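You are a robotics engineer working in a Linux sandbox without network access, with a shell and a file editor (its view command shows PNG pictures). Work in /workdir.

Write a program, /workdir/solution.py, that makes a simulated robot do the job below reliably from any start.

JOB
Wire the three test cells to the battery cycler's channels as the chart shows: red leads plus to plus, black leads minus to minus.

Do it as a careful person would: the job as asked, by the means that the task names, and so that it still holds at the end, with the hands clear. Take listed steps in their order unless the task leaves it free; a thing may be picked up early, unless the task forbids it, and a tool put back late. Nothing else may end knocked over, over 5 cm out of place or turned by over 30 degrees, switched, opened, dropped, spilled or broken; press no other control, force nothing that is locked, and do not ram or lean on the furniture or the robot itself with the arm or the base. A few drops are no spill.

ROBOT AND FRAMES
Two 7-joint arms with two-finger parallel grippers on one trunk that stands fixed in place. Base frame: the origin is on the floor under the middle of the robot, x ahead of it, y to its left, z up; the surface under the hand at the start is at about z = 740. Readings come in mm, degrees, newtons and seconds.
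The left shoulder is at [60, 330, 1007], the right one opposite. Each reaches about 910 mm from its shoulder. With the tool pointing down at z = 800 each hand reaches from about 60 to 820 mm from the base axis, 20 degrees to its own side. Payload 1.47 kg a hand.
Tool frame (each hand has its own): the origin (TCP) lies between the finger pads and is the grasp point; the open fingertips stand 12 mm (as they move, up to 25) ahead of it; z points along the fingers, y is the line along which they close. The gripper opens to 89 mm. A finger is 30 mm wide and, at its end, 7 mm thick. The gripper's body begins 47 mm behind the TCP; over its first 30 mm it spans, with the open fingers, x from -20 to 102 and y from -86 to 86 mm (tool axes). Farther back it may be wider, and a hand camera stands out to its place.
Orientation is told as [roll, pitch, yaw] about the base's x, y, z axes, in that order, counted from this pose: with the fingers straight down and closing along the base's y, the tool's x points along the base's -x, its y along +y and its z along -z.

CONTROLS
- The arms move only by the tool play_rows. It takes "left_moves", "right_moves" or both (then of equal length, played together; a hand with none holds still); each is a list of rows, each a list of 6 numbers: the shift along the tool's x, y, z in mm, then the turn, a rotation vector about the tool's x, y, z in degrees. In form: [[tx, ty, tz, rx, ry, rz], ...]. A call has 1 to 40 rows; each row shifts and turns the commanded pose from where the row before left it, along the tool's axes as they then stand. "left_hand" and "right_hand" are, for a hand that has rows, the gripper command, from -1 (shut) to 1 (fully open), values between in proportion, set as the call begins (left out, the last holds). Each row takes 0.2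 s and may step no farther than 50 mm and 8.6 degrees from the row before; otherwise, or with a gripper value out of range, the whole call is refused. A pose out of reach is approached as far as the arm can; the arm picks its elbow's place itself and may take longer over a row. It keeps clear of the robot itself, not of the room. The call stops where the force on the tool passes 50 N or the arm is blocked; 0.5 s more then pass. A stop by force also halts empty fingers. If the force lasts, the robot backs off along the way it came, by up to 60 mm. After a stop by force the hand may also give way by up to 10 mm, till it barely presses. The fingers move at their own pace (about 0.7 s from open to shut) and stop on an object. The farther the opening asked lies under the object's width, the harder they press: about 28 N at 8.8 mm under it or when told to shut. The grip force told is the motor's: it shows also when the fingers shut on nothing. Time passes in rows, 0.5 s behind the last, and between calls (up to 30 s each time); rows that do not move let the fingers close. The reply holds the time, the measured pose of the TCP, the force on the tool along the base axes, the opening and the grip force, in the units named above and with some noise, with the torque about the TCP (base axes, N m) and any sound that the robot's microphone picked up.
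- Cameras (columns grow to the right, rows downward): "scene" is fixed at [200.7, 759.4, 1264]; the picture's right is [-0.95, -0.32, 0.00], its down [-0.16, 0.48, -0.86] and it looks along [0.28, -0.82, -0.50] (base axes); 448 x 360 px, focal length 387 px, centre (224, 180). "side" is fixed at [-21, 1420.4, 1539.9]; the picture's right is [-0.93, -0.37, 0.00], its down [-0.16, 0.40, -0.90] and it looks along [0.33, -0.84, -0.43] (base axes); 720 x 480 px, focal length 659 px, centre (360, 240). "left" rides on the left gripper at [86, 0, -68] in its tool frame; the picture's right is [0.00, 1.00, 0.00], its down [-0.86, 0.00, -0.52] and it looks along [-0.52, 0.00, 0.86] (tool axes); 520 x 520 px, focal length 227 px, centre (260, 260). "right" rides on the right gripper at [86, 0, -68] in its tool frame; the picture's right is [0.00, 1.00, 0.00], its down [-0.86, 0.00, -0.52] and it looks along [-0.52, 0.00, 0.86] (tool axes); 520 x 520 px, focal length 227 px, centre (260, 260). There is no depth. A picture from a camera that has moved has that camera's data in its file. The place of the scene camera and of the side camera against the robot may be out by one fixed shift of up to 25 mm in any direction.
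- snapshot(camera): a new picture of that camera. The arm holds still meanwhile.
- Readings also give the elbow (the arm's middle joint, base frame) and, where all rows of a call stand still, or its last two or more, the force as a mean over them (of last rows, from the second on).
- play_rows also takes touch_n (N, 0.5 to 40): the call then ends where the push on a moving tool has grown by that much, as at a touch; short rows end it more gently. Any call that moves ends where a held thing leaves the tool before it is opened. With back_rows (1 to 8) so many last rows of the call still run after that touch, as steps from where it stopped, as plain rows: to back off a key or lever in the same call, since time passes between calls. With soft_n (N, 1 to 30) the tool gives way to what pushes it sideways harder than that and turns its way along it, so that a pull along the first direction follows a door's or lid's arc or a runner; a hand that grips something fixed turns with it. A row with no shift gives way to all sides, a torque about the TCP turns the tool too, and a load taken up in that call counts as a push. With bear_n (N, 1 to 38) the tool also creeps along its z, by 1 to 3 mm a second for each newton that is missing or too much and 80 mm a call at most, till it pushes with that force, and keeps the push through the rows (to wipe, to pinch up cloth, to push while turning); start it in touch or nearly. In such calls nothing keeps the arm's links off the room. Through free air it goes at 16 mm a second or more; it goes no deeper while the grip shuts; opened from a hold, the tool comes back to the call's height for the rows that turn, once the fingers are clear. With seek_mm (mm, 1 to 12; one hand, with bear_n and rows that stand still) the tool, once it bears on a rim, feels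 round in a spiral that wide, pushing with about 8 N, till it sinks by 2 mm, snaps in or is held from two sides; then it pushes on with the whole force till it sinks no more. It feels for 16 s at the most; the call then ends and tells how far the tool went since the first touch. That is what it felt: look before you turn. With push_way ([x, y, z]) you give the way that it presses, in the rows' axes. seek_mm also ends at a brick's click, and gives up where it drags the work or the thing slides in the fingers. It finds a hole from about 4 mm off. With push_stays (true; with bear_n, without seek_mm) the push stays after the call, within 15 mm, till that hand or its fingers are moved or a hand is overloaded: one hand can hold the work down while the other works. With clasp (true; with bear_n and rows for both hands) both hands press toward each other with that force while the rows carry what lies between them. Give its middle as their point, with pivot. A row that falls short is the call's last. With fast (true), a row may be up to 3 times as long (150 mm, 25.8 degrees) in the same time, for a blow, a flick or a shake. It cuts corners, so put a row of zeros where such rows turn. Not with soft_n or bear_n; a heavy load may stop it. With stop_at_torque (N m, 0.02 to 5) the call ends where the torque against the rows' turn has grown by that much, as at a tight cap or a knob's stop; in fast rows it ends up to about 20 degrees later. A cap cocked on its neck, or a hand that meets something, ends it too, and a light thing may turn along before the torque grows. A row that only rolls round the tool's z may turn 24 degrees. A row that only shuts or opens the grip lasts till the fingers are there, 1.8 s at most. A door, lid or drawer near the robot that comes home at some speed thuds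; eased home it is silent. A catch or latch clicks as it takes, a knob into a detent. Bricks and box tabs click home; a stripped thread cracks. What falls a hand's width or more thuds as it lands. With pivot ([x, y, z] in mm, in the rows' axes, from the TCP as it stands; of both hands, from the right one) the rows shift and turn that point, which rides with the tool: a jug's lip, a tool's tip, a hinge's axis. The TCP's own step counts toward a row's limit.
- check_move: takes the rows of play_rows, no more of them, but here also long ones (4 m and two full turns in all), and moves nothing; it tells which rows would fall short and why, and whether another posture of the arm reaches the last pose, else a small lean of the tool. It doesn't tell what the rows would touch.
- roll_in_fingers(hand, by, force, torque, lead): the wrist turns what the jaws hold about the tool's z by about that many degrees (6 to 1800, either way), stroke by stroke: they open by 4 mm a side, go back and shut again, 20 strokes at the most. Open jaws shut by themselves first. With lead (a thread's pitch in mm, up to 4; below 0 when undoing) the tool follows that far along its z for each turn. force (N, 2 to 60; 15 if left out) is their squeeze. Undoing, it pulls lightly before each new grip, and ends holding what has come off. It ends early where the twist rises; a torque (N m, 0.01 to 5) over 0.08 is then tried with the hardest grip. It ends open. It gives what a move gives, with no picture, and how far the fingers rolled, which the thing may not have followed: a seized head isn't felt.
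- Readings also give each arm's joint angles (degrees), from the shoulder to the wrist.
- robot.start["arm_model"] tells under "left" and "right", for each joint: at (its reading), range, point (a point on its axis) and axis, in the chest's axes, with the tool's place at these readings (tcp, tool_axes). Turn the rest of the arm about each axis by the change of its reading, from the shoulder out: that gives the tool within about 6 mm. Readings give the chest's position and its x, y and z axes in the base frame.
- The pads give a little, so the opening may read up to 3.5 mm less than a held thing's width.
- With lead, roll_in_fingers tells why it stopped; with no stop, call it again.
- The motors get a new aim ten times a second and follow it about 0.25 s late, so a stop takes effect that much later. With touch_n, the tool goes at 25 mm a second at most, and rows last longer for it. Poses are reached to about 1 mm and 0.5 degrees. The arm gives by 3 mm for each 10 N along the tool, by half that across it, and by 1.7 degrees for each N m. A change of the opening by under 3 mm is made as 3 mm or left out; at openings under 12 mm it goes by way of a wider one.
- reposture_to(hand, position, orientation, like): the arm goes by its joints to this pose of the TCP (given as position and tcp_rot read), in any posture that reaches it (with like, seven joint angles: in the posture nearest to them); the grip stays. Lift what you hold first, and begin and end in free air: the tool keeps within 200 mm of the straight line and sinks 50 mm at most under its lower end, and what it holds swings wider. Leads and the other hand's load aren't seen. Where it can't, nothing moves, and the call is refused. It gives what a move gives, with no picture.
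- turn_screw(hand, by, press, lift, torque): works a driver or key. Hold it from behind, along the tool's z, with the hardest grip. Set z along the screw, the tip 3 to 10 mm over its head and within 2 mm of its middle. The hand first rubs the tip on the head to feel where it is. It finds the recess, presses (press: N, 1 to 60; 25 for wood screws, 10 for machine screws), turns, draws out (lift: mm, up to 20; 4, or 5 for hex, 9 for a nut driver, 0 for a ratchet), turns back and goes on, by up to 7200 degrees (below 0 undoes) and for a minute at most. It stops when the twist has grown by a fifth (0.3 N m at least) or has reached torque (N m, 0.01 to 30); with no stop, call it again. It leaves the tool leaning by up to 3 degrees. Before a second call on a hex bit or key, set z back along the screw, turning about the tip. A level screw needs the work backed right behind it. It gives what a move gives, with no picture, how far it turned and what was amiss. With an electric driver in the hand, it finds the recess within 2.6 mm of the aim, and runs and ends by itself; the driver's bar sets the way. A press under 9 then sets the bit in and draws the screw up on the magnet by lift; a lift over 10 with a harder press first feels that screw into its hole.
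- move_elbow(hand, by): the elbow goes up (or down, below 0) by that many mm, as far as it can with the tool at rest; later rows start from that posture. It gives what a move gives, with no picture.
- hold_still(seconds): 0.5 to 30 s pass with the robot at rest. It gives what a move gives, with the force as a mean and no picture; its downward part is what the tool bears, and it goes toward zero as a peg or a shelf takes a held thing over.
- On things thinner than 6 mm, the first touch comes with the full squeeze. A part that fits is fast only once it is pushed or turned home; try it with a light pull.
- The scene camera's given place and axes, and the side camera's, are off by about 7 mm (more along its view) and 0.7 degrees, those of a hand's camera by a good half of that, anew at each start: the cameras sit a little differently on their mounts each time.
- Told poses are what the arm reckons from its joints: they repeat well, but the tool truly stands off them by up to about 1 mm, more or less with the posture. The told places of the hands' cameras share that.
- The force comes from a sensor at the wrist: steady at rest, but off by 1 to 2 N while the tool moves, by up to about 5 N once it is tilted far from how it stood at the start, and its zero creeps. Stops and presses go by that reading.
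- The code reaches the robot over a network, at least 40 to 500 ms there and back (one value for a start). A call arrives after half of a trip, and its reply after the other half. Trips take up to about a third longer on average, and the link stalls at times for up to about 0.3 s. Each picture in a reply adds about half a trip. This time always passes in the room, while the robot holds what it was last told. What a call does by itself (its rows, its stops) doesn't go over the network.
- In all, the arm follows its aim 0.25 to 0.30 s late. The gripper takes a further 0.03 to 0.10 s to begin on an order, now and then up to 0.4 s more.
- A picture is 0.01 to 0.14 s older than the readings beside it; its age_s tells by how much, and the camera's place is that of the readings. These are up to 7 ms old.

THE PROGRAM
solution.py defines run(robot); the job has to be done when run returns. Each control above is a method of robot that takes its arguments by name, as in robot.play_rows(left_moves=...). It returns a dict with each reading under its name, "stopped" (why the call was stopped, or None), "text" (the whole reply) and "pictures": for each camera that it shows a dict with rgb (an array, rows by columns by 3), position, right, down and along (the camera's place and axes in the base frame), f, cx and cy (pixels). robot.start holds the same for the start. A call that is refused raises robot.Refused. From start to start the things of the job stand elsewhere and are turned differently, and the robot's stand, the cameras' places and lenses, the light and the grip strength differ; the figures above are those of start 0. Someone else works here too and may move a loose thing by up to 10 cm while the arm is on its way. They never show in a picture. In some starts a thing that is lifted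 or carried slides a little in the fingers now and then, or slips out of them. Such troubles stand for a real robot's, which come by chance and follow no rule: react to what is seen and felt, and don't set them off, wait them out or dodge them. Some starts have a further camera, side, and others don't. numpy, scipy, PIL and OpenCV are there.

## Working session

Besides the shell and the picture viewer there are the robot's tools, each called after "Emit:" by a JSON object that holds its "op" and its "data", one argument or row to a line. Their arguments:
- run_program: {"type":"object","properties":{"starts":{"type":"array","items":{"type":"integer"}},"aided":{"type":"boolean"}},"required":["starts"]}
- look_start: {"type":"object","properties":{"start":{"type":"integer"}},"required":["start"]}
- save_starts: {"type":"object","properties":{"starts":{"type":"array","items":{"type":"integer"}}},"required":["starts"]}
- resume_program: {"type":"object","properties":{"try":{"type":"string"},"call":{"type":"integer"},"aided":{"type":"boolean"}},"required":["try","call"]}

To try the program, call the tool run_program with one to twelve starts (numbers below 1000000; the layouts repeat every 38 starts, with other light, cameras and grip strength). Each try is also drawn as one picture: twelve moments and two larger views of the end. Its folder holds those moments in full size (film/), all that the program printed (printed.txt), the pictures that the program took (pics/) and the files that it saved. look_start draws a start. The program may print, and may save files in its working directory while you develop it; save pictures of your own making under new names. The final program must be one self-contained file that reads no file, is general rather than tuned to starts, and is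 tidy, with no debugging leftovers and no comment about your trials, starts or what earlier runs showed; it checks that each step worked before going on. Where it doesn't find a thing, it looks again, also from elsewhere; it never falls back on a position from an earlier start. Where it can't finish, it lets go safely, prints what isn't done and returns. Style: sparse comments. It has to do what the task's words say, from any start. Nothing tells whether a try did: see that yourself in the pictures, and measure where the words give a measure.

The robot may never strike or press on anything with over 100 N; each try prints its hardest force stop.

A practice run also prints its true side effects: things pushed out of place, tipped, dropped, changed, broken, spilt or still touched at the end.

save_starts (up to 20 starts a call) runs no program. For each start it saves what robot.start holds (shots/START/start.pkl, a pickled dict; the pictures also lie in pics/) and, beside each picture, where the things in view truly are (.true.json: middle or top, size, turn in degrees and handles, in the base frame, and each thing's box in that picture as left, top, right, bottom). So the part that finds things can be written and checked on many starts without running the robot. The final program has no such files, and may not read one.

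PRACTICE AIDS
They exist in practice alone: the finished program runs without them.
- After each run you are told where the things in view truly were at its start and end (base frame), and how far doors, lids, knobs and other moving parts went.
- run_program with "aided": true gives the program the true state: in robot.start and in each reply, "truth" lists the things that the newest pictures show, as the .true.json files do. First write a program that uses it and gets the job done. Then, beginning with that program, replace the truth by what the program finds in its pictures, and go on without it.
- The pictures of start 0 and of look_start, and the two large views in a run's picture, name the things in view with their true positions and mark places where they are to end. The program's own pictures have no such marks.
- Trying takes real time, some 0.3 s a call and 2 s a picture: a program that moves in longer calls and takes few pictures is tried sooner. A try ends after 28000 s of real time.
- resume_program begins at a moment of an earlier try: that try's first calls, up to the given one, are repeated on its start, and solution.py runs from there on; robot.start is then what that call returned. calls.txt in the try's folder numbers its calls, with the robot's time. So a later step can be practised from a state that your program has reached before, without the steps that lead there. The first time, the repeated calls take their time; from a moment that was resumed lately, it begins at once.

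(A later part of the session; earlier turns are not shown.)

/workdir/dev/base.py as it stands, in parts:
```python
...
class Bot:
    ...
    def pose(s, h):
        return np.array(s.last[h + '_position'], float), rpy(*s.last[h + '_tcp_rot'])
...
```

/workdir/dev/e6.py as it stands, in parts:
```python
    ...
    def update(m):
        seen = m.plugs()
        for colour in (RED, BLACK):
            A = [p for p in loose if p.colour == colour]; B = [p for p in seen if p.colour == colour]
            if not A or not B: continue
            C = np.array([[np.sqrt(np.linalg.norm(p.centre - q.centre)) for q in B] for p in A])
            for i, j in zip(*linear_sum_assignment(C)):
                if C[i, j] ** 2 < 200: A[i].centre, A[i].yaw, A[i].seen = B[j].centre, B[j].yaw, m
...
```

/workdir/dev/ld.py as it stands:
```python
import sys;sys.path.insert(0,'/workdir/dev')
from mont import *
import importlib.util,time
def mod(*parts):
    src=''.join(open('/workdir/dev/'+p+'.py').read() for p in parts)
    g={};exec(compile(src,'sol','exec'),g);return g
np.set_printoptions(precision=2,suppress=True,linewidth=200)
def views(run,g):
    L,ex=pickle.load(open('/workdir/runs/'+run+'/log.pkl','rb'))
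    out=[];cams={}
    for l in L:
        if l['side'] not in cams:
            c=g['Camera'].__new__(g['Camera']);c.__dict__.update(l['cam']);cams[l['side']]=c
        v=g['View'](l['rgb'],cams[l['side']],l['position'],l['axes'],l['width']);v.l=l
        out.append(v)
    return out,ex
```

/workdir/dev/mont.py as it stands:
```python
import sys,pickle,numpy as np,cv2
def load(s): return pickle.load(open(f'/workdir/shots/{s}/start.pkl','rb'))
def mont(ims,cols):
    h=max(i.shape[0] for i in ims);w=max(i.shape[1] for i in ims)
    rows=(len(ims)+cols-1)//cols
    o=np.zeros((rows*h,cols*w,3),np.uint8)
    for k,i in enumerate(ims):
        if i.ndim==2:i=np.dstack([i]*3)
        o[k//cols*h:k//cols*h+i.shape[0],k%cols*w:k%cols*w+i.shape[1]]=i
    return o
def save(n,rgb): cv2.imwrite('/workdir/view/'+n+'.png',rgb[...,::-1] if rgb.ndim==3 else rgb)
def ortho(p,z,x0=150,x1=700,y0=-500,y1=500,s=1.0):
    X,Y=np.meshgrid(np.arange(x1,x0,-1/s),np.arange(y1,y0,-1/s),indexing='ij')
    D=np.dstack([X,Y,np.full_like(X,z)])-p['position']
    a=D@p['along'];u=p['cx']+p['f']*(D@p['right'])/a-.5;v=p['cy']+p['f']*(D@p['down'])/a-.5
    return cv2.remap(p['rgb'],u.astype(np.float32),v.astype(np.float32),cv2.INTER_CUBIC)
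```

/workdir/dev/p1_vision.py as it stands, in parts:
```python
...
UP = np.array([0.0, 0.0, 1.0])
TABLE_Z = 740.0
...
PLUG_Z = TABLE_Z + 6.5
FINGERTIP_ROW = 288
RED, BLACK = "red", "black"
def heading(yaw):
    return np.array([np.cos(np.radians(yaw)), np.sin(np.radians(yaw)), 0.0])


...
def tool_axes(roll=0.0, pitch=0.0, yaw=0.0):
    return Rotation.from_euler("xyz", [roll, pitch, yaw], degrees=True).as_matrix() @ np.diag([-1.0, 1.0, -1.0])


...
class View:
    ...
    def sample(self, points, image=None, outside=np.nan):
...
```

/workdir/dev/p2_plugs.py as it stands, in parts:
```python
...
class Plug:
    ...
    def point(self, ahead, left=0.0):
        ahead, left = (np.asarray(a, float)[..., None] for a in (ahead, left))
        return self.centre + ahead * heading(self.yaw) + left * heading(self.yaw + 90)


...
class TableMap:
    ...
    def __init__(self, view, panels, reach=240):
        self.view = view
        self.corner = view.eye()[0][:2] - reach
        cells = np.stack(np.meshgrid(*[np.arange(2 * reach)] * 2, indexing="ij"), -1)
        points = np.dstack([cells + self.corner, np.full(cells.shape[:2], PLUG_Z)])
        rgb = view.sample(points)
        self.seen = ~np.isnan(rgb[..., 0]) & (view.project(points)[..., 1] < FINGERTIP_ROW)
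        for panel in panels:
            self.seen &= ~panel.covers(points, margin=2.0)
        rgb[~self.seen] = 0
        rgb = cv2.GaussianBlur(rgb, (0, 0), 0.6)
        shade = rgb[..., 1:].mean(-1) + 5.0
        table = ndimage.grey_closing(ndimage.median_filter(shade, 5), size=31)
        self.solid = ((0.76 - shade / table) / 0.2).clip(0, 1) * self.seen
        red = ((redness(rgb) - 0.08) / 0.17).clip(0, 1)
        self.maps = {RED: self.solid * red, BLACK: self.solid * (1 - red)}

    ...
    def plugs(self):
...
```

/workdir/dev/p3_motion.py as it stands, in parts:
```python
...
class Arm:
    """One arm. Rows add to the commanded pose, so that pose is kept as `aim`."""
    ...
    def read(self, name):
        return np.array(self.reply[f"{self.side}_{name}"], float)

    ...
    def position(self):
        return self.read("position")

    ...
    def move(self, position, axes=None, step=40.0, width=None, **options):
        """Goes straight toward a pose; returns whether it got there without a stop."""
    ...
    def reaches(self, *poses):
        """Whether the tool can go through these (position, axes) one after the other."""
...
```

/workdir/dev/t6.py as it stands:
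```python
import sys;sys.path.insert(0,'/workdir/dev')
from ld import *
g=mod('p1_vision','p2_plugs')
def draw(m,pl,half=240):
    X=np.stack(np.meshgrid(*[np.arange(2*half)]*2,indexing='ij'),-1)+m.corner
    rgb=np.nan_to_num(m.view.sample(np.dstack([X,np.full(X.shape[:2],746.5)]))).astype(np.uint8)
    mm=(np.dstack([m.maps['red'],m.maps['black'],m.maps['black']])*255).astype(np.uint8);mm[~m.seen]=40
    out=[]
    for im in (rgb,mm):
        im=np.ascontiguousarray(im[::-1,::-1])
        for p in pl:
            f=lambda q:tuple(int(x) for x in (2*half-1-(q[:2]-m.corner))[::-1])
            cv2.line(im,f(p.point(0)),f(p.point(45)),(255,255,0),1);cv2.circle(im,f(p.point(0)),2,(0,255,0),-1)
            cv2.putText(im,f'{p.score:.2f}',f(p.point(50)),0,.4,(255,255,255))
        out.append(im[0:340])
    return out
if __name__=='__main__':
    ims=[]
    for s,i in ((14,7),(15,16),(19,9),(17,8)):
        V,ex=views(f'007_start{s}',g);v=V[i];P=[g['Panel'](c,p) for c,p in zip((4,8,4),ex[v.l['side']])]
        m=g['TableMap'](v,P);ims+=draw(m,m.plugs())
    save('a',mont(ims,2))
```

View /workdir/view/b.png

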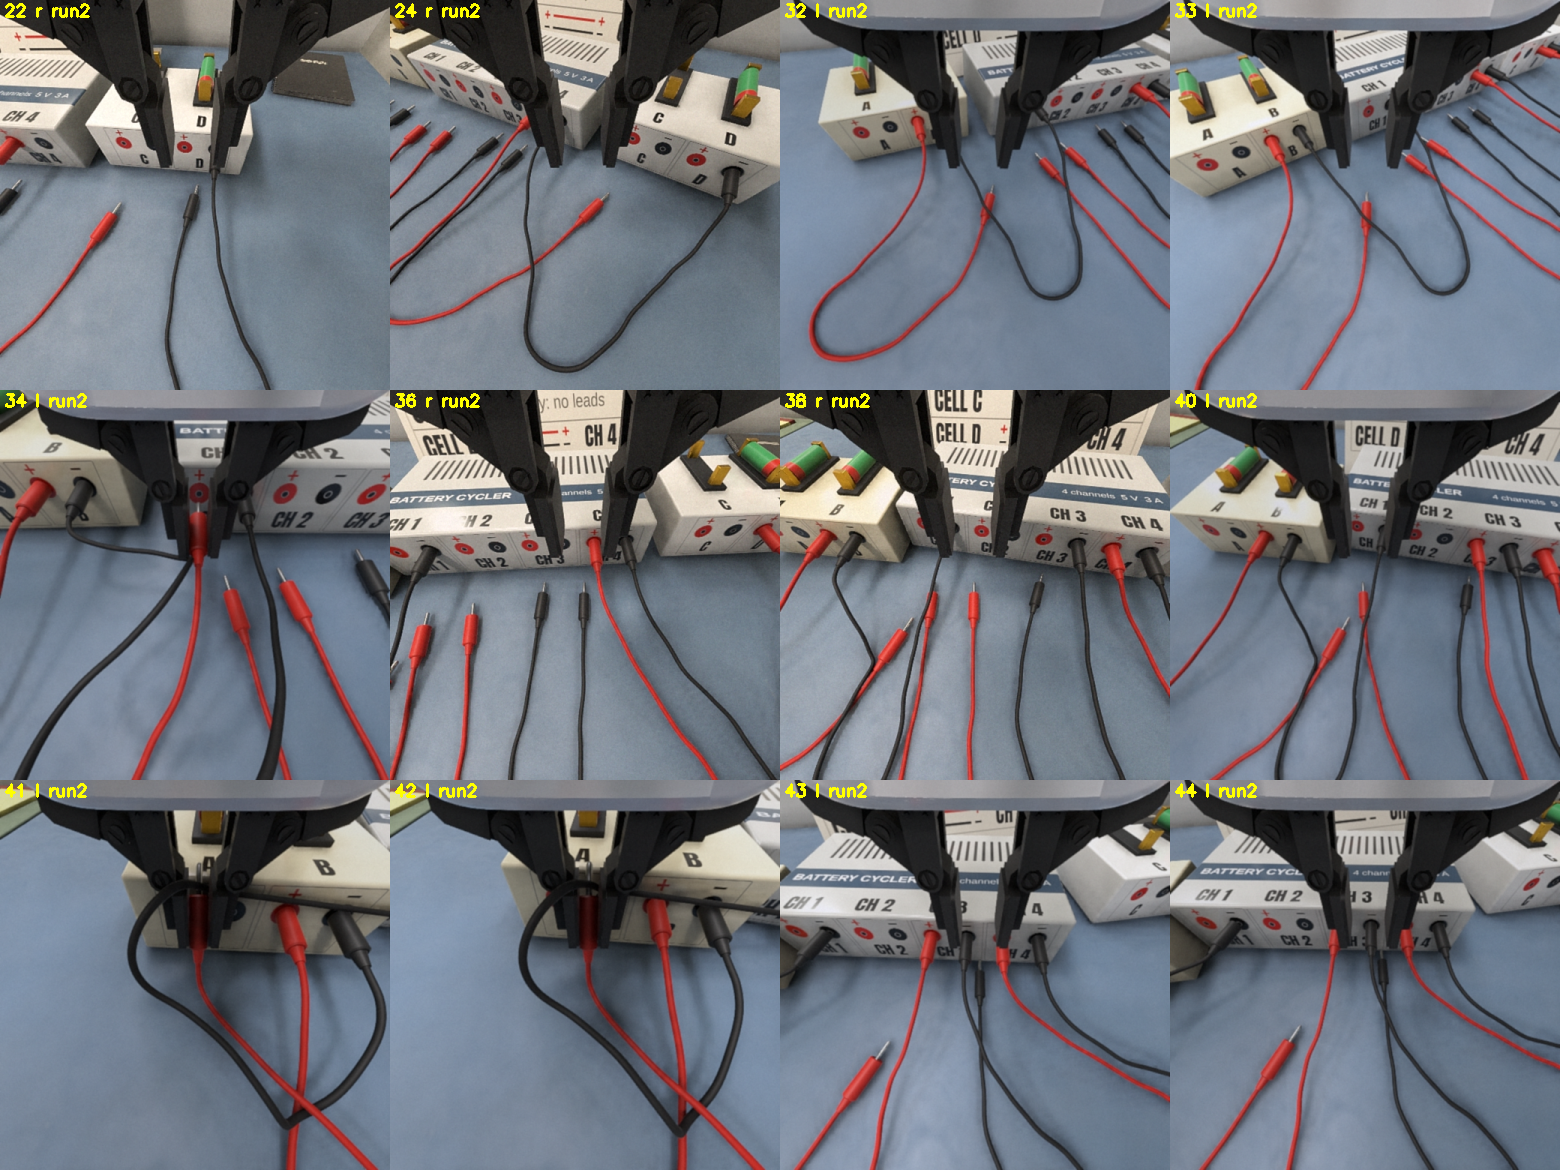

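```bash
cd /workdir; cat > dev/e7.py <<'E'
def run(robot):
    L, R = Arm(robot, 'left'), Arm(robot, 'right')
    R.move([380, -400, 1020], tool_axes())
    L.move([380, 400, 1020], tool_axes())
    for x, y in ((350,500),(500,500),(650,500),(350,250),(500,250),(650,250),(350,0),(500,0),(620,0),(400,-150),(520,-150)):
        out = []
        for yaw in (-105, -90, -75, -60, -45, -30, 60, 90, 120, 150, 179):
            A = tool_axes(yaw=yaw)
            out.append(yaw if L.reaches((np.array([x, y, 880.]), A), (np.array([x, y, 766.]), A)) else '.')
        print(x, y, *out)
E
cat dev/p1_vision.py dev/p2_plugs.py dev/p3_motion.py dev/dbg.py dev/e7.py > solution.py
cat > dev/t7.py <<'E'
import sys;sys.path.insert(0,'/workdir/dev')
from t6 import *
V,ex=views('010_start0',g)
P=[g['Panel'](c,p) for c,p in zip((4,8,4),[[565.7,302.9,789.8,4.1],[567.2,7.2,790.2,1.2],[582.,-281.7,789.7,0.3]])]
ims=[]
for i in (22,24,32,33,38,40):
    m=g['TableMap'](V[i],P);ims+=[x[40:320,60:420] for x in draw(m,m.plugs())]
save('a',mont(ims,4))
E
python3 dev/t7.py
```

```text
(no output)
```

Emit:
{"op": "run_program", "data": {
  "starts": [1]
}}

```text
start 1: the program ran to its end; ended at 15 s after 123 calls; force stops 0; side effects: none; picture: runs/011_start1/film.png
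truly, at the start (base frame, mm): red test lead middle [295.0, 219.0, 743.0]; red banana plug middle [430.0, 281.0, 746.0], turned -76.0 degrees; red banana plug middle [443.0, 230.0, 746.0], turned -76.0 degrees; black test lead middle [279.0, 105.0, 743.0]; black banana plug middle [421.0, 150.0, 746.0], turned -82.0 degrees; black banana plug middle [428.0, 98.0, 746.0], turned -82.0 degrees; red test lead middle [304.0, -31.0, 743.0]; red banana plug middle [440.0, 18.0, 746.0], turned -82.0 degrees; red banana plug middle [455.0, -24.0, 747.0], turned -81.0 degrees; black test lead middle [324.0, -61.0, 744.0]; black banana plug middle [476.0, -75.0, 746.0], turned -106.0 degrees; black banana plug middle [455.0, -124.0, 746.0], turned -101.0 degrees; red test lead middle [356.0, -271.0, 743.0]; red banana plug middle [492.0, -211.0, 746.0], turned -76.0 degrees; red banana plug middle [504.0, -262.0, 746.0], turned -76.0 degrees; black test lead middle [351.0, -370.0, 743.0]
truly, at the end (base frame, mm): red test lead middle [295.0, 219.0, 743.0]; red banana plug middle [430.0, 281.0, 746.0], turned -76.0 degrees; red banana plug middle [443.0, 230.0, 746.0], turned -76.0 degrees; black test lead middle [279.0, 105.0, 743.0]; black banana plug middle [421.0, 150.0, 746.0], turned -82.0 degrees; black banana plug middle [428.0, 98.0, 746.0], turned -82.0 degrees; red test lead middle [304.0, -31.0, 743.0]; red banana plug middle [440.0, 18.0, 746.0], turned -82.0 degrees; red banana plug middle [455.0, -24.0, 747.0], turned -81.0 degrees; black test lead middle [324.0, -61.0, 744.0]; black banana plug middle [476.0, -75.0, 746.0], turned -106.0 degrees; black banana plug middle [455.0, -124.0, 746.0], turned -101.0 degrees; red test lead middle [356.0, -271.0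, 743.0]; red banana plug middle [492.0, -211.0, 746.0], turned -76.0 degrees; red banana plug middle [504.0, -262.0, 746.0], turned -76.0 degrees; black test lead middle [351.0, -370.0, 743.0]
350 500 . . . . . . 60 90 120 150 179
500 500 . . . . . . 60 90 120 150 179
650 500 . . . . . . 60 90 120 150 179
350 250 . . . -60 -45 -30 60 90 120 150 179
500 250 . . . . -45 -30 60 90 120 150 179
650 250 . . . . . -30 60 90 120 150 179
350 0 . -90 -75 -60 -45 -30 60 90 120 150 179
500 0 . . -75 -60 -45 -30 60 90 120 150 179
620 0 . . . . -45 -30 60 90 120 150 179
400 -150 . . . . -45 -30 60 90 120 150 179
520 -150 . . . . -45 -30 60 90 120 150 179
```

View /workdir/view/a.png

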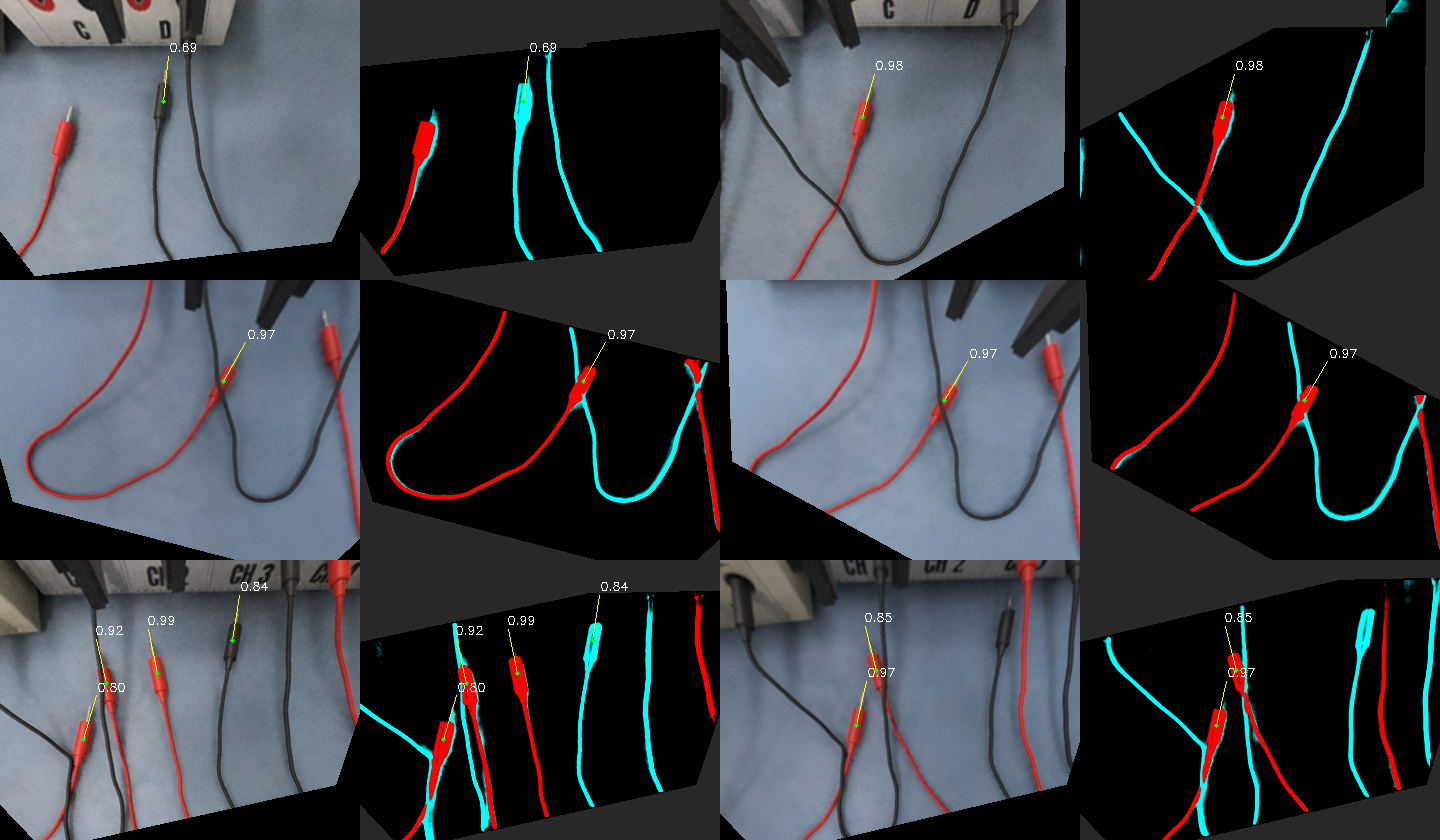

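```bash
cd /workdir; cat > dev/t8.py <<'E'
import sys;sys.path.insert(0,'/workdir/dev')
from t6 import *
V,ex=views('010_start0',g)
P=[g['Panel'](c,p) for c,p in zip((4,8,4),[[565.7,302.9,789.8,4.1],[567.2,7.2,790.2,1.2],[582.,-281.7,789.7,0.3]])]
ims=[]
for i in (18,20,22,24,28,30,36,38):
    v=V[i];m=g['TableMap'](v,P);p=min(m.plugs(),key=lambda p:np.linalg.norm(p.centre[:2]-v.position[:2]))
    u,w=np.meshgrid(np.arange(50,-60,-.25),np.arange(22,-22,-.25),indexing='ij')
    o=np.nan_to_num(v.sample(p.point(u,w)))
    ims.append((o*1.3).clip(0,255).astype(np.uint8))
    if i in(22,24,36):
        print(i,p.colour)
        r=v.sample(p.point(np.arange(-8,8)[:,None],np.arange(16,-17,-2.)[None])).mean(0);print(r.T.round().astype(int))
        r=v.sample(p.point(np.arange(-46,-42)[:,None],np.arange(8,-9,-1.)[None])).mean(0);print(r.T.round().astype(int))
save('a',mont(ims,8))
E
python3 dev/t8.py
```

```text
22 black
[[104 102 100 102  83  62  89  67  49  42  41  50  61  95 104 111 114]
 [114 112 110 111  88  60  85  63  45  40  40  52  67 104 115 122 126]
 [127 125 122 123  94  58  81  60  43  38  39  53  71 115 127 136 139]]
[[119 118 120 124 117  74  65  49  41  59  70  87 103 113 119 122 127]
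 [129 129 133 137 126  78  65  47  40  61  74  95 114 125 130 134 139]
 [142 142 146 148 135  82  63  44  40  62  78 103 126 137 142 146 151]]
24 red
[[120 115 113 111 155 199 221 209 188 163 127  91  57  77 101 112 116]
 [128 123 119 116 106  64  78  68  48  40  32  46  55  83 111 121 127]
 [137 132 129 126 113  59  69  59  40  33  29  48  58  90 121 132 138]]
[[124 124 124 126 141 169 187 183 147 115  93  76  78  97 110 114 119]
 [132 130 130 129 124 107  80  59  40  49  69  74  81 104 119 123 128]
 [144 142 141 139 132 112  79  55  38  50  72  79  89 113 128 133 139]]
36 black
[[120 118 113 110 102  46  72  92  58  44  37  63  88 108 113 118 121]
 [132 129 124 120 110  46  68  87  54  42  36  65  96 119 124 131 134]
 [142 140 137 132 119  47  64  82  52  40  36  68 105 132 137 143 147]]
[[127 124 122 123 119  66  64  48  43  70  89 107 114 119 122 126 125]
 [137 134 132 134 125  67  63  45  42  73  94 117 126 131 134 139 136]
 [147 145 143 144 134  70  61  43  44  77 103 128 136 142 146 150 148]]
```

View /workdir/view/a.png

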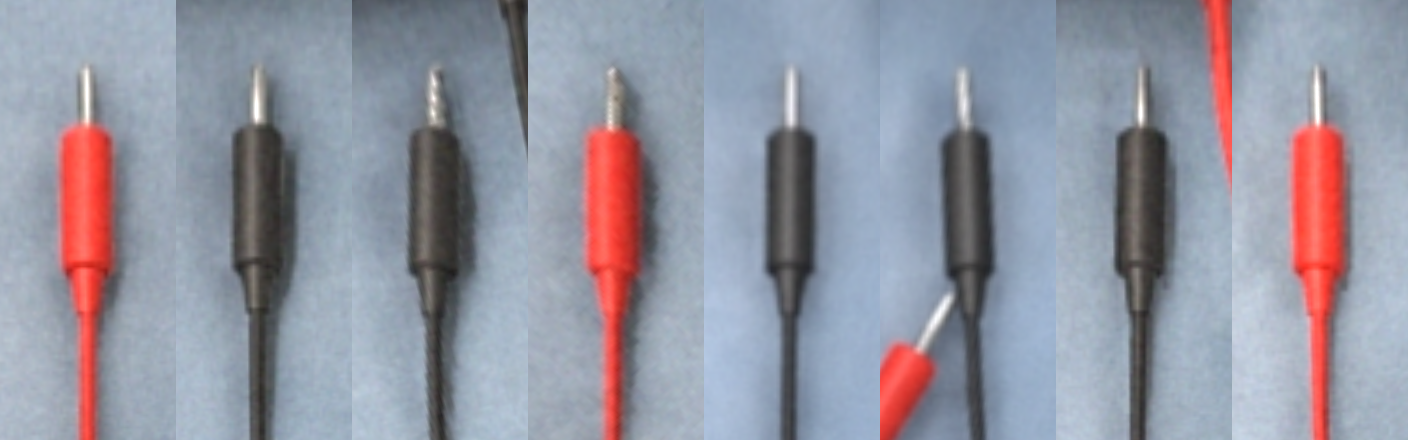

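```bash
cd /workdir; python3 - <<'E'
s=open('/workdir/dev/p2_plugs.py').read()
s=s.replace('''        self.solid = ((0.76 - shade / table) / 0.2).clip(0, 1) * self.seen
''','''        warmth = np.log((rgb[..., 0] + 5.0) / (rgb[..., 2] + 5.0))
        warmth = (warmth - np.median(warmth[self.seen] if self.seen.any() else 0)).clip(0, CAP)
        self.solid = ((T0 - shade / table + K * warmth) / 0.2).clip(0, 1) * self.seen
''')
open('/workdir/dev/p2x.py','w').write(s)
E
cat > dev/t9.py <<'E'
import sys;sys.path.insert(0,'/workdir/dev')
from ld import *
g=mod('p1_vision','p2x')
D=[]
for s in (2,4,8,10,12,14,15,17,19,11):
    V,ex=views(f'007_start{s}',g)
    for i in (7,17): D.append((V[i],[g['Panel'](c,p) for c,p in zip((4,8,4),ex[V[i].l['side']])]))
V,ex=views('010_start0',g)
P=[g['Panel'](c,p) for c,p in zip((4,8,4),[[565.7,302.9,789.8,4.1],[567.2,7.2,790.2,1.2],[582.,-281.7,789.7,0.3]])]
D+=[(V[i],P) for i in (20,22,28,30,36,38)]
for T0,K,CAP in ((.76,0,.25),(.62,1,.22),(.55,1.5,.2),(.48,2,.2),(.38,2.5,.2)):
    g.update(T0=T0,K=K,CAP=CAP);S={'red':[],'black':[]}
    for v,P in D:
        for p in g['TableMap'](v,P).plugs(): S[p.colour].append(p.score)
    print(T0,K,CAP,*[(c,len(s),np.round(np.mean(s),3),np.sort(s)[:6]) for c,s in S.items()])
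E
python3 dev/t9.py
```

```text
0.76 0 0.25 ('red', 50, np.float64(0.943), array([0.57, 0.8 , 0.81, 0.84, 0.85, 0.88])) ('black', 55, np.float64(0.85), array([0.55, 0.57, 0.58, 0.6 , 0.62, 0.65]))
0.62 1 0.22 ('red', 49, np.float64(0.945), array([0.8 , 0.82, 0.85, 0.85, 0.86, 0.86])) ('black', 57, np.float64(0.935), array([0.65, 0.67, 0.69, 0.73, 0.78, 0.8 ]))
0.55 1.5 0.2 ('red', 49, np.float64(0.941), array([0.8 , 0.81, 0.84, 0.85, 0.85, 0.86])) ('black', 58, np.float64(0.93), array([0.57, 0.62, 0.67, 0.72, 0.74, 0.8 ]))
0.48 2 0.2 ('red', 49, np.float64(0.931), array([0.79, 0.8 , 0.81, 0.82, 0.83, 0.84])) ('black', 59, np.float64(0.925), array([0.59, 0.59, 0.66, 0.7 , 0.76, 0.77]))
0.38 2.5 0.2 ('red', 49, np.float64(0.931), array([0.79, 0.8 , 0.81, 0.82, 0.83, 0.84])) ('black', 59, np.float64(0.912), array([0.56, 0.57, 0.63, 0.67, 0.76, 0.78]))
```

```bash
cd /workdir; python3 - <<'E'
s=open('/workdir/dev/p2x.py').read()
s=s.replace('CAP','0.22').replace('(T0 - shade / table + K * warmth)','(0.62 - shade / table + warmth)')
open('/workdir/dev/p2_plugs.py','w').write(s)
E
rm dev/p2x.py
cat > dev/t10.py <<'E'
import sys;sys.path.insert(0,'/workdir/dev')
from ld import *
g=mod('p1_vision')
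ims=[]
for s in (2,4,8,10,12,14,15,17,19,11):
    V,ex=views(f'007_start{s}',g)
    v=V[6 if s%4 else 15];c=ex[v.l['side']][1]
    lean=np.radians(28)
    up=np.array([np.sin(lean),0,np.cos(lean)])
    a,b=np.meshgrid(np.arange(240,-10,-.8),np.arange(220,-220,-.8),indexing='ij')
    P=np.array([c[0]+200,c[1],740])+a[...,None]*up+b[...,None]*np.array([0,1.,0])
    ims.append(np.nan_to_num(v.sample(P)).astype(np.uint8))
save('a',mont(ims,3))
E
python3 dev/t10.py
```

```text
(no output)
```

View /workdir/view/a.png

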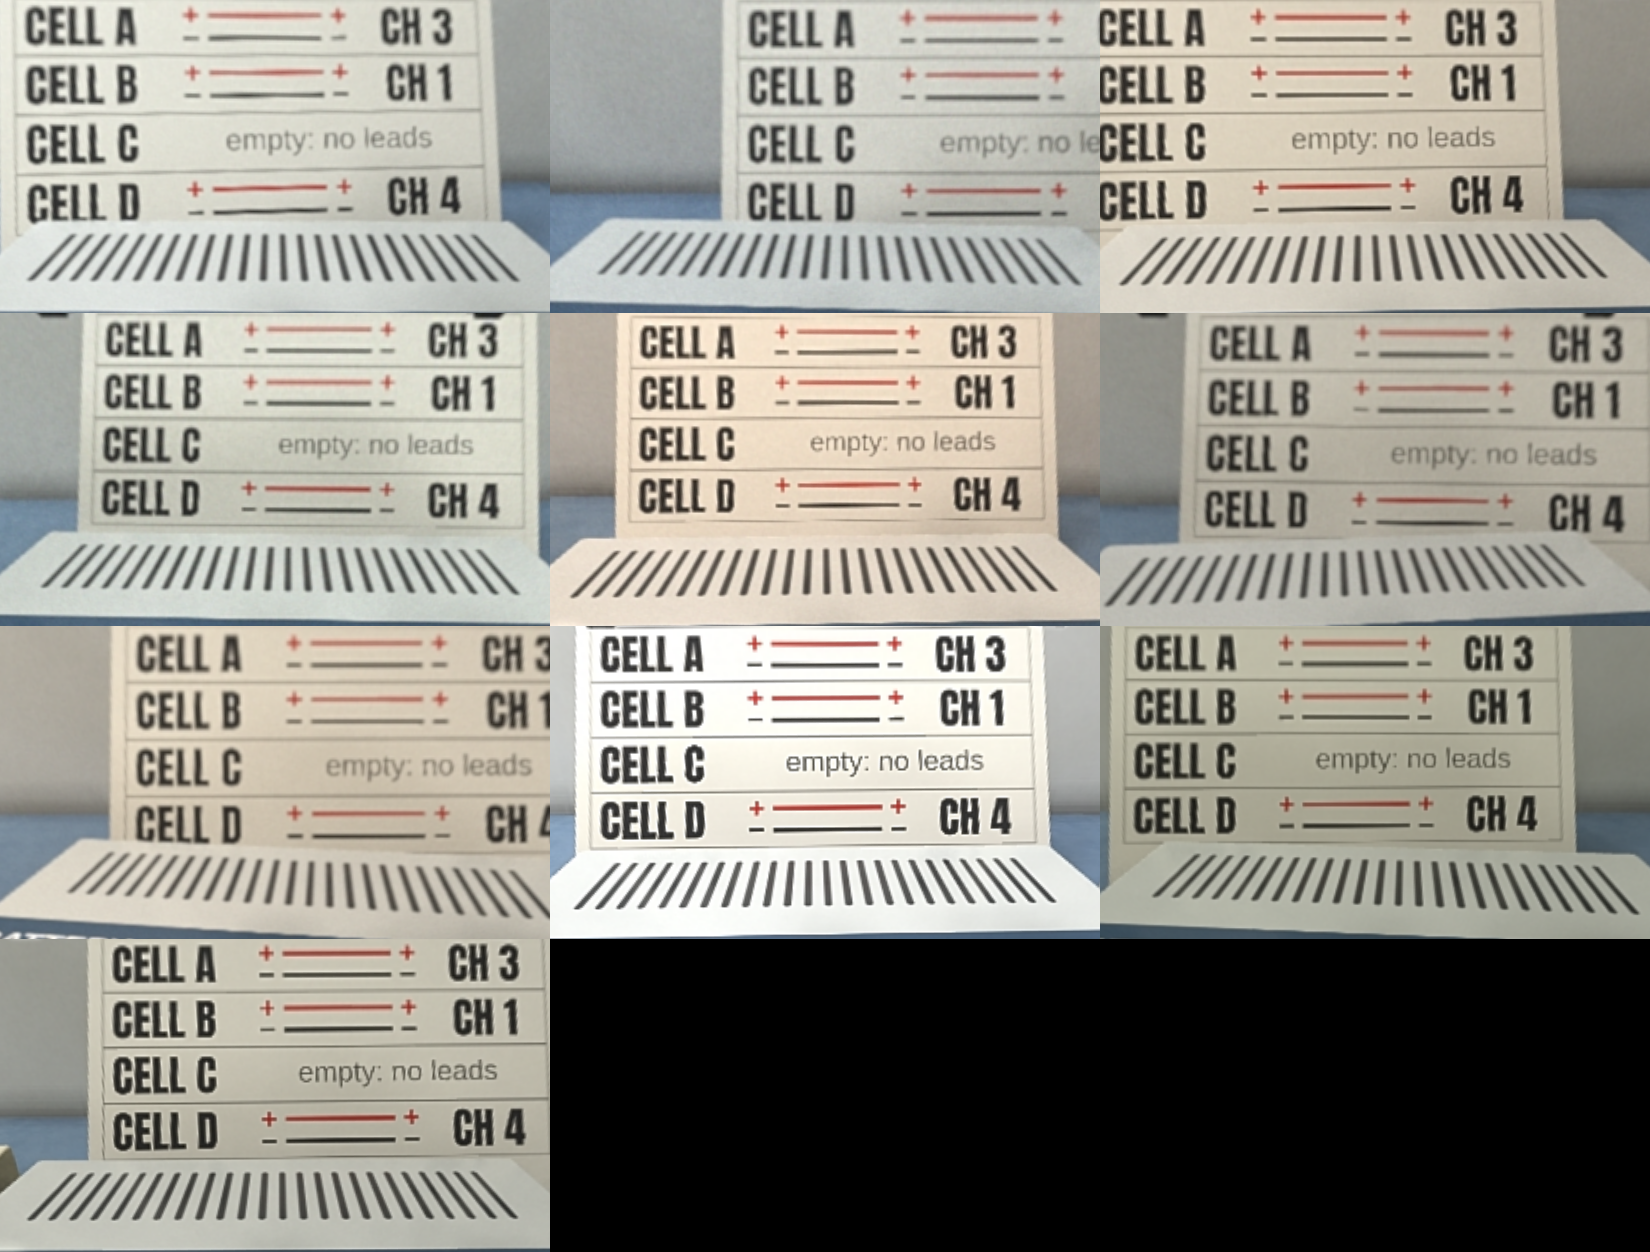

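```bash
cd /workdir; cat > dev/p2b_chart.py <<'E'


# ---------------------------------------------------------------- chart

GLYPH_NAMES = "ABCD1234"
GLYPH_ART = """
..####.. .######. ..#####. .######. ....##.. ..####.. ..####.. ...####.
"""


def read_glyph(ink, names):
    """The rightmost letter or digit in a strip of ink, or None unless it is plain which it is."""
    labels, _ = ndimage.label(ink > 0.5)
    boxes = [box for box in ndimage.find_objects(labels) if 0.45 < (box[0].stop - box[0].start) / len(ink) < 0.8]
    if not boxes:
        return None
    rows, columns = max(boxes, key=lambda box: box[1].stop)
    height = rows.stop - rows.start
    middle = ((columns.start + columns.stop - 1) / 2, (rows.start + rows.stop - 1) / 2)
    glyph = cv2.resize(cv2.getRectSubPix(ink, (round(0.62 * height), height), middle), (8, 13), interpolation=cv2.INTER_AREA)
    GL.append((names, glyph))
    return "?"


def read_chart(view, cycler):
    """The chart's wired rows as {cell: channel}; each is found by its red line. None if one is unreadable."""
    up, right = np.meshgrid(np.arange(340, -40, -1.0), np.arange(-380, 380, 1.0), indexing="ij")
    foot = np.array([cycler.pose[0] + 200, cycler.pose[1], TABLE_Z])
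    slope = np.sin(CHART_LEAN) * heading(0) + np.cos(CHART_LEAN) * UP
    rgb = view.sample(foot + up[..., None] * slope + right[..., None] * heading(-90), outside=0)
    paper = cv2.morphologyEx(cv2.GaussianBlur(rgb, (0, 0), 1.5), cv2.MORPH_CLOSE, np.ones((25, 25))) + 5
    shade = (rgb + 5) / paper
    labels, _ = ndimage.label(ndimage.uniform_filter(shade[..., 0] - shade[..., 1], (1, 3)) > 0.09)
    wiring = {}
    for label, (rows, columns) in enumerate(ndimage.find_objects(labels), 1):
        if not (55 < columns.stop - columns.start < 130 and rows.stop - rows.start < 25):
            continue
        y, x = np.nonzero(labels == label)
        slant, half = np.polyfit(x, y, 1)[0], (x.max() - x.min()) / 2
        read = []
        for names, first in (("ABCD", -3.3), ("1234", 2.3)):
            down, along = np.meshgrid(np.arange(-0.35, 0.8, 0.02), first + np.arange(0, 1.6, 0.02), indexing="ij")
            places = [y.mean() + half * (down + slant * along), x.mean() + half * along]
            ink = 1 - ndimage.map_coordinates(shade[..., 1], places, order=1, cval=1.0)
            read.append(read_glyph((ink / max(np.percentile(ink, 97), 0.3)).astype(np.float32), names))
        wiring[y.mean()] = (read, half)
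    return wiring
E
sed -i 's/^FINGERTIP_ROW = 288/FINGERTIP_ROW = 288\nCHART_LEAN = np.radians(30.0)/' dev/p1_vision.py
cat > dev/t11.py <<'E'
import sys;sys.path.insert(0,'/workdir/dev')
from ld import *
g=mod('p1_vision','p2b_chart');g['GL']=GL=[]
S={k:[] for k in 'ABD314'}
for s in (2,4,8,10,12,14,15,17,19,11):
    V,ex=views(f'007_start{s}',g)
    for i in (6,15):
        v=V[i];c=g['Panel'](8,ex[v.l['side']][1]);GL.clear()
        w=g['read_chart'](v,c);print(s,i,[(int(k),*x[0],x[1]) for k,x in w.items()])
        if len(GL)==6:
            for k,(n,gl) in zip('A3B1D4',GL): S[k].append(gl)
for r in range(13):
    print(' '.join(''.join('.+#'[int(x>.33)+int(x>.66)] for x in np.median(S[k],0)[r]) for k in 'ABD134'))
E
python3 dev/t11.py
```

```text
2 6 [(107, '?', '?', np.float64(45.0)), (154, '?', '?', np.float64(45.5)), (240, '?', '?', np.float64(55.5)), (249, '?', '?', np.float64(46.5))]
2 15 [(108, '?', '?', np.float64(46.0)), (155, '?', '?', np.float64(46.0)), (240, None, None, np.float64(59.0)), (250, '?', '?', np.float64(46.0))]
4 6 [(109, '?', '?', np.float64(45.0)), (156, '?', '?', np.float64(45.5)), (247, None, None, np.float64(39.5)), (251, '?', '?', np.float64(45.5))]
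4 15 [(109, '?', '?', np.float64(46.0)), (156, '?', '?', np.float64(45.0)), (252, '?', '?', np.float64(46.0))]
8 6 [(108, '?', '?', np.float64(45.5)), (155, '?', '?', np.float64(45.5)), (248, '?', '?', np.float64(46.0))]
8 15 [(108, '?', '?', np.float64(45.5)), (155, '?', '?', np.float64(45.0)), (248, '?', '?', np.float64(46.0))]
10 6 [(107, '?', '?', np.float64(41.5)), (152, '?', '?', np.float64(42.5)), (239, '?', '?', np.float64(42.5)), (244, None, None, np.float64(37.0)), (244, '?', None, np.float64(53.0))]
10 15 [(110, '?', '?', np.float64(41.5)), (153, '?', '?', np.float64(42.0)), (240, '?', '?', np.float64(41.5)), (244, '?', '?', np.float64(47.0))]
12 6 [(106, '?', '?', np.float64(41.5)), (148, '?', '?', np.float64(41.0)), (233, '?', '?', np.float64(41.5)), (238, '?', '?', np.float64(36.5)), (238, None, None, np.float64(64.0))]
12 15 [(110, '?', '?', np.float64(40.5)), (152, '?', '?', np.float64(41.0)), (236, '?', '?', np.float64(41.0)), (241, None, None, np.float64(56.0))]
14 6 [(111, '?', '?', np.float64(44.5)), (157, '?', '?', np.float64(44.0)), (249, '?', None, np.float64(36.5)), (249, '?', '?', np.float64(44.5))]
14 15 [(107, '?', '?', np.float64(45.0)), (154, '?', '?', np.float64(44.5)), (245, None, '?', np.float64(28.5)), (245, '?', '?', np.float64(45.5))]
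15 6 [(108, '?', '?', np.float64(44.5)), (155, '?', '?', np.float64(44.5)), (249, '?', '?', np.float64(45.0))]
15 15 [(109, '?', '?', np.float64(45.0)), (155, '?', '?', np.float64(46.0)), (249, '?', '?', np.float64(45.5))]
17 6 [(109, '?', '?', np.float64(44.5)), (154, '?', '?', np.float64(44.0)), (244, '?', '?', np.float64(44.0))]
17 15 [(109, '?', '?', np.float64(44.0)), (153, '?', '?', np.float64(44.0)), (244, '?', '?', np.float64(44.5)), (245, '?', '?', np.float64(34.0)), (245, None, '?', np.float64(30.5))]
19 6 [(108, '?', '?', np.float64(43.0)), (153, '?', '?', np.float64(43.0)), (241, '?', '?', np.float64(43.0))]
19 15 [(108, '?', '?', np.float64(43.0)), (152, '?', '?', np.float64(43.5)), (241, '?', '?', np.float64(43.5))]
11 6 [(106, '?', '?', np.float64(44.0)), (151, '?', '?', np.float64(44.0)), (238, None, None, np.float64(34.5)), (242, '?', '?', np.float64(44.5))]
11 15 [(111, '?', '?', np.float64(44.0)), (156, '?', '?', np.float64(44.5)), (239, '?', None, np.float64(27.5)), (241, None, None, np.float64(35.5)), (246, '?', '?', np.float64(44.5))]
.+####.. .####+.. .#####.. ...+#+.. ..+##+.. ..+###+.
.+####+. .#####+. .######. ..+###.. .#####+. ..+###+.
.+####+. .##++##. .##++##. ..####.. .##++##. ..####+.
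.+####+. .##.+##. .##..##. ...+##.. .++.+##. ..#####.
.+####+. .##++##. .##..##. ...+##.. ....###. .+#+###.
.##+##+. .#####+. .##..##. ...+##.. ...+##+. .+#+###.
.##++#+. .#####+. .##..##. ...+##.. ...+##+. .##.+##.
.##++##. .##++##. .##+.##. ...+##.. ....+##. .##.+##.
.##++##. .##..##. .##+.##. ...+##.. .++..##. +##+###.
.######. .##+.##. .##+.##. ...+##.. +##..##+ +######+
+######+ .##++##. .##++##. ...+##.. +##++##. +######+
+##++##+ .#####+. .######. ...+##.. .######. ....###.
+#+..+#+ .+###+.. .#####.. ...+##.. ..+##+.. ....+#+.
```

```bash
cd /workdir; cat > dev/p2b_chart.py <<'E'


# ---------------------------------------------------------------- chart

CELLS, CHANNELS = "ABCD", "1234"
GLYPHS = """
.+####.. .####+.. ..+##+.. .#####.. ...+#+.. ..+##+.. ..+##+.. ..+###+.
.+####+. .#####+. .######. .######. ..+###.. .######. .#####+. ..+###+.
.+####+. .##++##. .##++##. .##++##. ..####.. .##++##. .##++##. ..####+.
.+####+. .##.+##. .##..##. .##..##. ...+##.. .##..##. .++.+##. ..#####.
.+####+. .##++##. .##..##. .##..##. ...+##.. .++.+##. ....###. .+#+###.
.##+##+. .#####+. .##..++. .##..##. ...+##.. ....##+. ...+##+. .+#+###.
.##++#+. .#####+. .##..... .##..##. ...+##.. ...+##.. ...+##+. .##.+##.
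.##++##. .##++##. .##..... .##..##. ...+##.. ..+##+.. ....+##. .##.+##.
.##++##. .##..##. .##..##. .##..##. ...+##.. ..##+... .++..##. +##+###.
.######. .##..##. .##..##. .##..##. ...+##.. .+##.... +##..##+ +######+
+######+ .##++##. .##++##. .##++##. ...+##.. .##+.... +##++##. +######+
+##++##+ .#####+. .######. .######. ...+##.. .######. .######. ....###.
+#+..+#+ .####+.. ..+##+.. .#####.. ...+##.. .######. ..+##+.. ....+#+.
"""


def glyph_likeness(glyph, name):
    place = (CELLS + CHANNELS).index(name)
    art = [[".+#".index(mark) for mark in line.split()[place]] for line in GLYPHS.strip().splitlines()]
    return np.corrcoef(glyph.ravel(), np.ravel(art))[0, 1]


def read_glyph(ink, names):
    """The rightmost letter or digit in a strip of ink, or None unless it is plain which it is."""
    labels, _ = ndimage.label(ink > 0.5)
    boxes = [box for box in ndimage.find_objects(labels) if 0.45 < (box[0].stop - box[0].start) / len(ink) < 0.8]
    if not boxes:
        return None
    rows, columns = max(boxes, key=lambda box: box[1].stop)
    height = rows.stop - rows.start
    middle = ((columns.start + columns.stop - 1) / 2, (rows.start + rows.stop - 1) / 2)
    glyph = cv2.getRectSubPix(ink, (round(0.62 * height), height), middle)
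    glyph = cv2.resize(glyph, (8, 13), interpolation=cv2.INTER_AREA)
    (second, _), (best, name) = sorted((glyph_likeness(glyph, name), name) for name in names)[-2:]
    return name if best > 0.8 and best - second > 0.02 else None


def read_chart(view, cycler):
    """The chart's wired rows that can be read, as (cell, channel); each row is found by its red line."""
    up, right = np.meshgrid(np.arange(340, -40, -1.0), np.arange(-380, 380, 1.0), indexing="ij")
    foot = np.array([cycler.pose[0] + 200, cycler.pose[1], TABLE_Z])
    slope = np.sin(CHART_LEAN) * heading(0) + np.cos(CHART_LEAN) * UP
    rgb = view.sample(foot + up[..., None] * slope + right[..., None] * heading(-90), outside=0)
    paper = cv2.morphologyEx(cv2.GaussianBlur(rgb, (0, 0), 1.5), cv2.MORPH_CLOSE, np.ones((25, 25)))
    shade = (rgb + 5) / (paper + 5)
    labels, _ = ndimage.label(ndimage.uniform_filter(shade[..., 0] - shade[..., 1], (1, 3)) > 0.09)
    wiring = []
    for label, (rows, columns) in enumerate(ndimage.find_objects(labels), 1):
        if not (55 < columns.stop - columns.start < 130 and rows.stop - rows.start < 25):
            continue
        y, x = np.nonzero(labels == label)
        slant, half = np.polyfit(x, y, 1)[0], (x.max() - x.min()) / 2
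        row = []
        for names, first in ((CELLS, -3.3), (CHANNELS, 2.3)):
            down, along = np.meshgrid(np.arange(-0.35, 0.8, 0.02), first + np.arange(0, 1.6, 0.02), indexing="ij")
            places = [y.mean() + half * (down + slant * along), x.mean() + half * along]
            ink = 1 - ndimage.map_coordinates(shade[..., 1], places, order=1, cval=1.0)
            row.append(read_glyph((ink / max(np.percentile(ink, 97), 0.3)).astype(np.float32), names))
        if all(row):
            wiring.append(tuple(row))
    return wiring
E
cat > dev/t11.py <<'E'
import sys;sys.path.insert(0,'/workdir/dev')
from ld import *
g=mod('p1_vision','p2b_chart');f=g['glyph_likeness'];SC=[]
def f2(gl,n):
    r=f(gl,n);SC.append(r);return r
g['glyph_likeness']=f2
for s in (2,4,8,10,12,14,15,17,19,11):
    V,ex=views(f'007_start{s}',g)
    for i in (6,15,0):
        v=V[i];c=g['Panel'](8,ex[v.l['side']][1]);SC.clear()
        w=g['read_chart'](v,c);a=np.sort(np.reshape(SC,(-1,4)),1)
        o=''
        if i:
          for h in (30,33):
            up,r=np.meshgrid(np.arange(44,4,-.5),np.arange(-60,-8,.5),indexing='ij')
            im=v.sample(c.point(r,h,-up))[...,1];ink=1-im/np.nanpercentile(im,80)
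            o+=str(g['read_glyph'](np.nan_to_num(ink/np.nanpercentile(ink,97)).astype(np.float32),'1234'))
        print(s,i,*[''.join(x) for x in w],' '.join(f'{x[3]:.2f}/{x[3]-x[2]:.2f}' for x in a),o)
E
python3 dev/t11.py
```

```text
2 6 A3 B1 D4 0.94/0.27 0.93/0.33 0.93/0.10 0.96/0.40 0.92/0.13 0.34/0.07 0.93/0.12 0.92/0.33 2None
2 15 A3 B1 D4 0.90/0.24 0.94/0.33 0.92/0.08 0.97/0.46 0.91/0.10 0.93/0.43 NoneNone
2 0 A3 B1 D4 0.91/0.31 0.91/0.29 0.89/0.17 0.92/0.41 0.85/0.05 0.87/0.22 
4 6 A3 B1 D4 0.91/0.31 0.92/0.31 0.93/0.15 0.95/0.40 0.95/0.09 0.92/0.33 NoneNone
4 15 A3 B1 D4 0.92/0.28 0.92/0.35 0.96/0.10 0.96/0.42 0.95/0.10 0.93/0.35 NoneNone
4 0 0.89/0.30 
8 6 A3 B1 D4 0.92/0.25 0.95/0.32 0.96/0.10 0.96/0.47 0.96/0.12 0.94/0.39 NoneNone
8 15 A3 B1 D4 0.94/0.24 0.94/0.38 0.95/0.11 0.95/0.39 0.94/0.11 0.94/0.46 NoneNone
8 0 A3 B1 D4 0.93/0.28 0.93/0.36 0.92/0.12 0.95/0.41 0.91/0.13 0.91/0.37 
10 6 A3 B1 D4 0.92/0.27 0.94/0.35 0.94/0.10 0.96/0.43 0.93/0.07 0.91/0.43 0.68/0.07 NoneNone
10 15 A3 B1 D4 0.93/0.29 0.91/0.36 0.95/0.14 0.96/0.42 0.95/0.11 0.91/0.43 0.71/0.28 0.30/0.08 2None
10 0 A3 B1 D4 0.91/0.31 0.91/0.35 0.88/0.15 0.93/0.42 0.89/0.02 0.88/0.34 
12 6 A3 B1 D4 0.93/0.28 0.94/0.36 0.95/0.10 0.97/0.42 0.96/0.12 0.95/0.47 0.74/0.27 0.02/0.09 2None
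12 15 A3 B1 D4 0.95/0.29 0.95/0.36 0.95/0.11 0.96/0.41 0.96/0.09 0.93/0.37 2None
12 0 A3 B1 D4 0.94/0.27 0.94/0.36 0.92/0.09 0.94/0.38 0.42/0.08 0.85/0.05 0.92/0.42 
14 6 A3 B1 D4 0.92/0.30 0.90/0.34 0.93/0.12 0.95/0.44 0.69/0.25 0.95/0.09 0.92/0.39 NoneNone
14 15 A3 B1 D4 0.90/0.30 0.94/0.35 0.94/0.11 0.97/0.46 0.06/0.07 0.95/0.08 0.93/0.46 2None
14 0 0.89/0.32 0.34/0.18 0.92/0.16 0.42/0.16 0.82/0.00 0.32/0.12 
15 6 A3 B1 D4 0.91/0.29 0.92/0.36 0.94/0.12 0.95/0.41 0.95/0.08 0.92/0.41 NoneNone
15 15 A3 B1 D4 0.91/0.30 0.95/0.34 0.94/0.11 0.97/0.43 0.96/0.10 0.94/0.38 NoneNone
15 0 A3 B1 0.88/0.31 0.90/0.26 0.86/0.15 0.92/0.37 0.77/0.06 0.87/0.28 
17 6 A3 B1 D4 0.94/0.26 0.93/0.33 0.94/0.12 0.96/0.39 0.95/0.07 0.95/0.44 2None
17 15 A3 B1 D4 0.94/0.29 0.94/0.32 0.94/0.08 0.97/0.44 0.95/0.10 0.91/0.46 0.73/0.26 0.47/0.24 0.16/0.06 NoneNone
17 0 A3 0.94/0.24 0.89/0.28 0.90/0.13 0.40/0.02 0.89/0.02 0.02/0.01 
19 6 A3 B1 D4 0.94/0.28 0.93/0.32 0.94/0.10 0.97/0.44 0.95/0.08 0.93/0.46 2None
19 15 A3 B1 D4 0.95/0.27 0.95/0.34 0.95/0.10 0.97/0.45 0.94/0.11 0.95/0.47 2None
19 0 A3 B1 D4 0.94/0.30 0.94/0.37 0.90/0.10 0.95/0.41 0.91/0.10 0.92/0.32 
11 6 A3 B1 D4 0.95/0.26 0.95/0.33 0.95/0.12 0.97/0.44 0.93/0.11 0.94/0.38 NoneNone
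11 15 A3 B1 D4 0.94/0.28 0.93/0.33 0.96/0.11 0.97/0.45 0.71/0.13 0.96/0.12 0.96/0.42 NoneNone
11 0 0.94/0.30 0.91/0.11 0.93/0.08 
```

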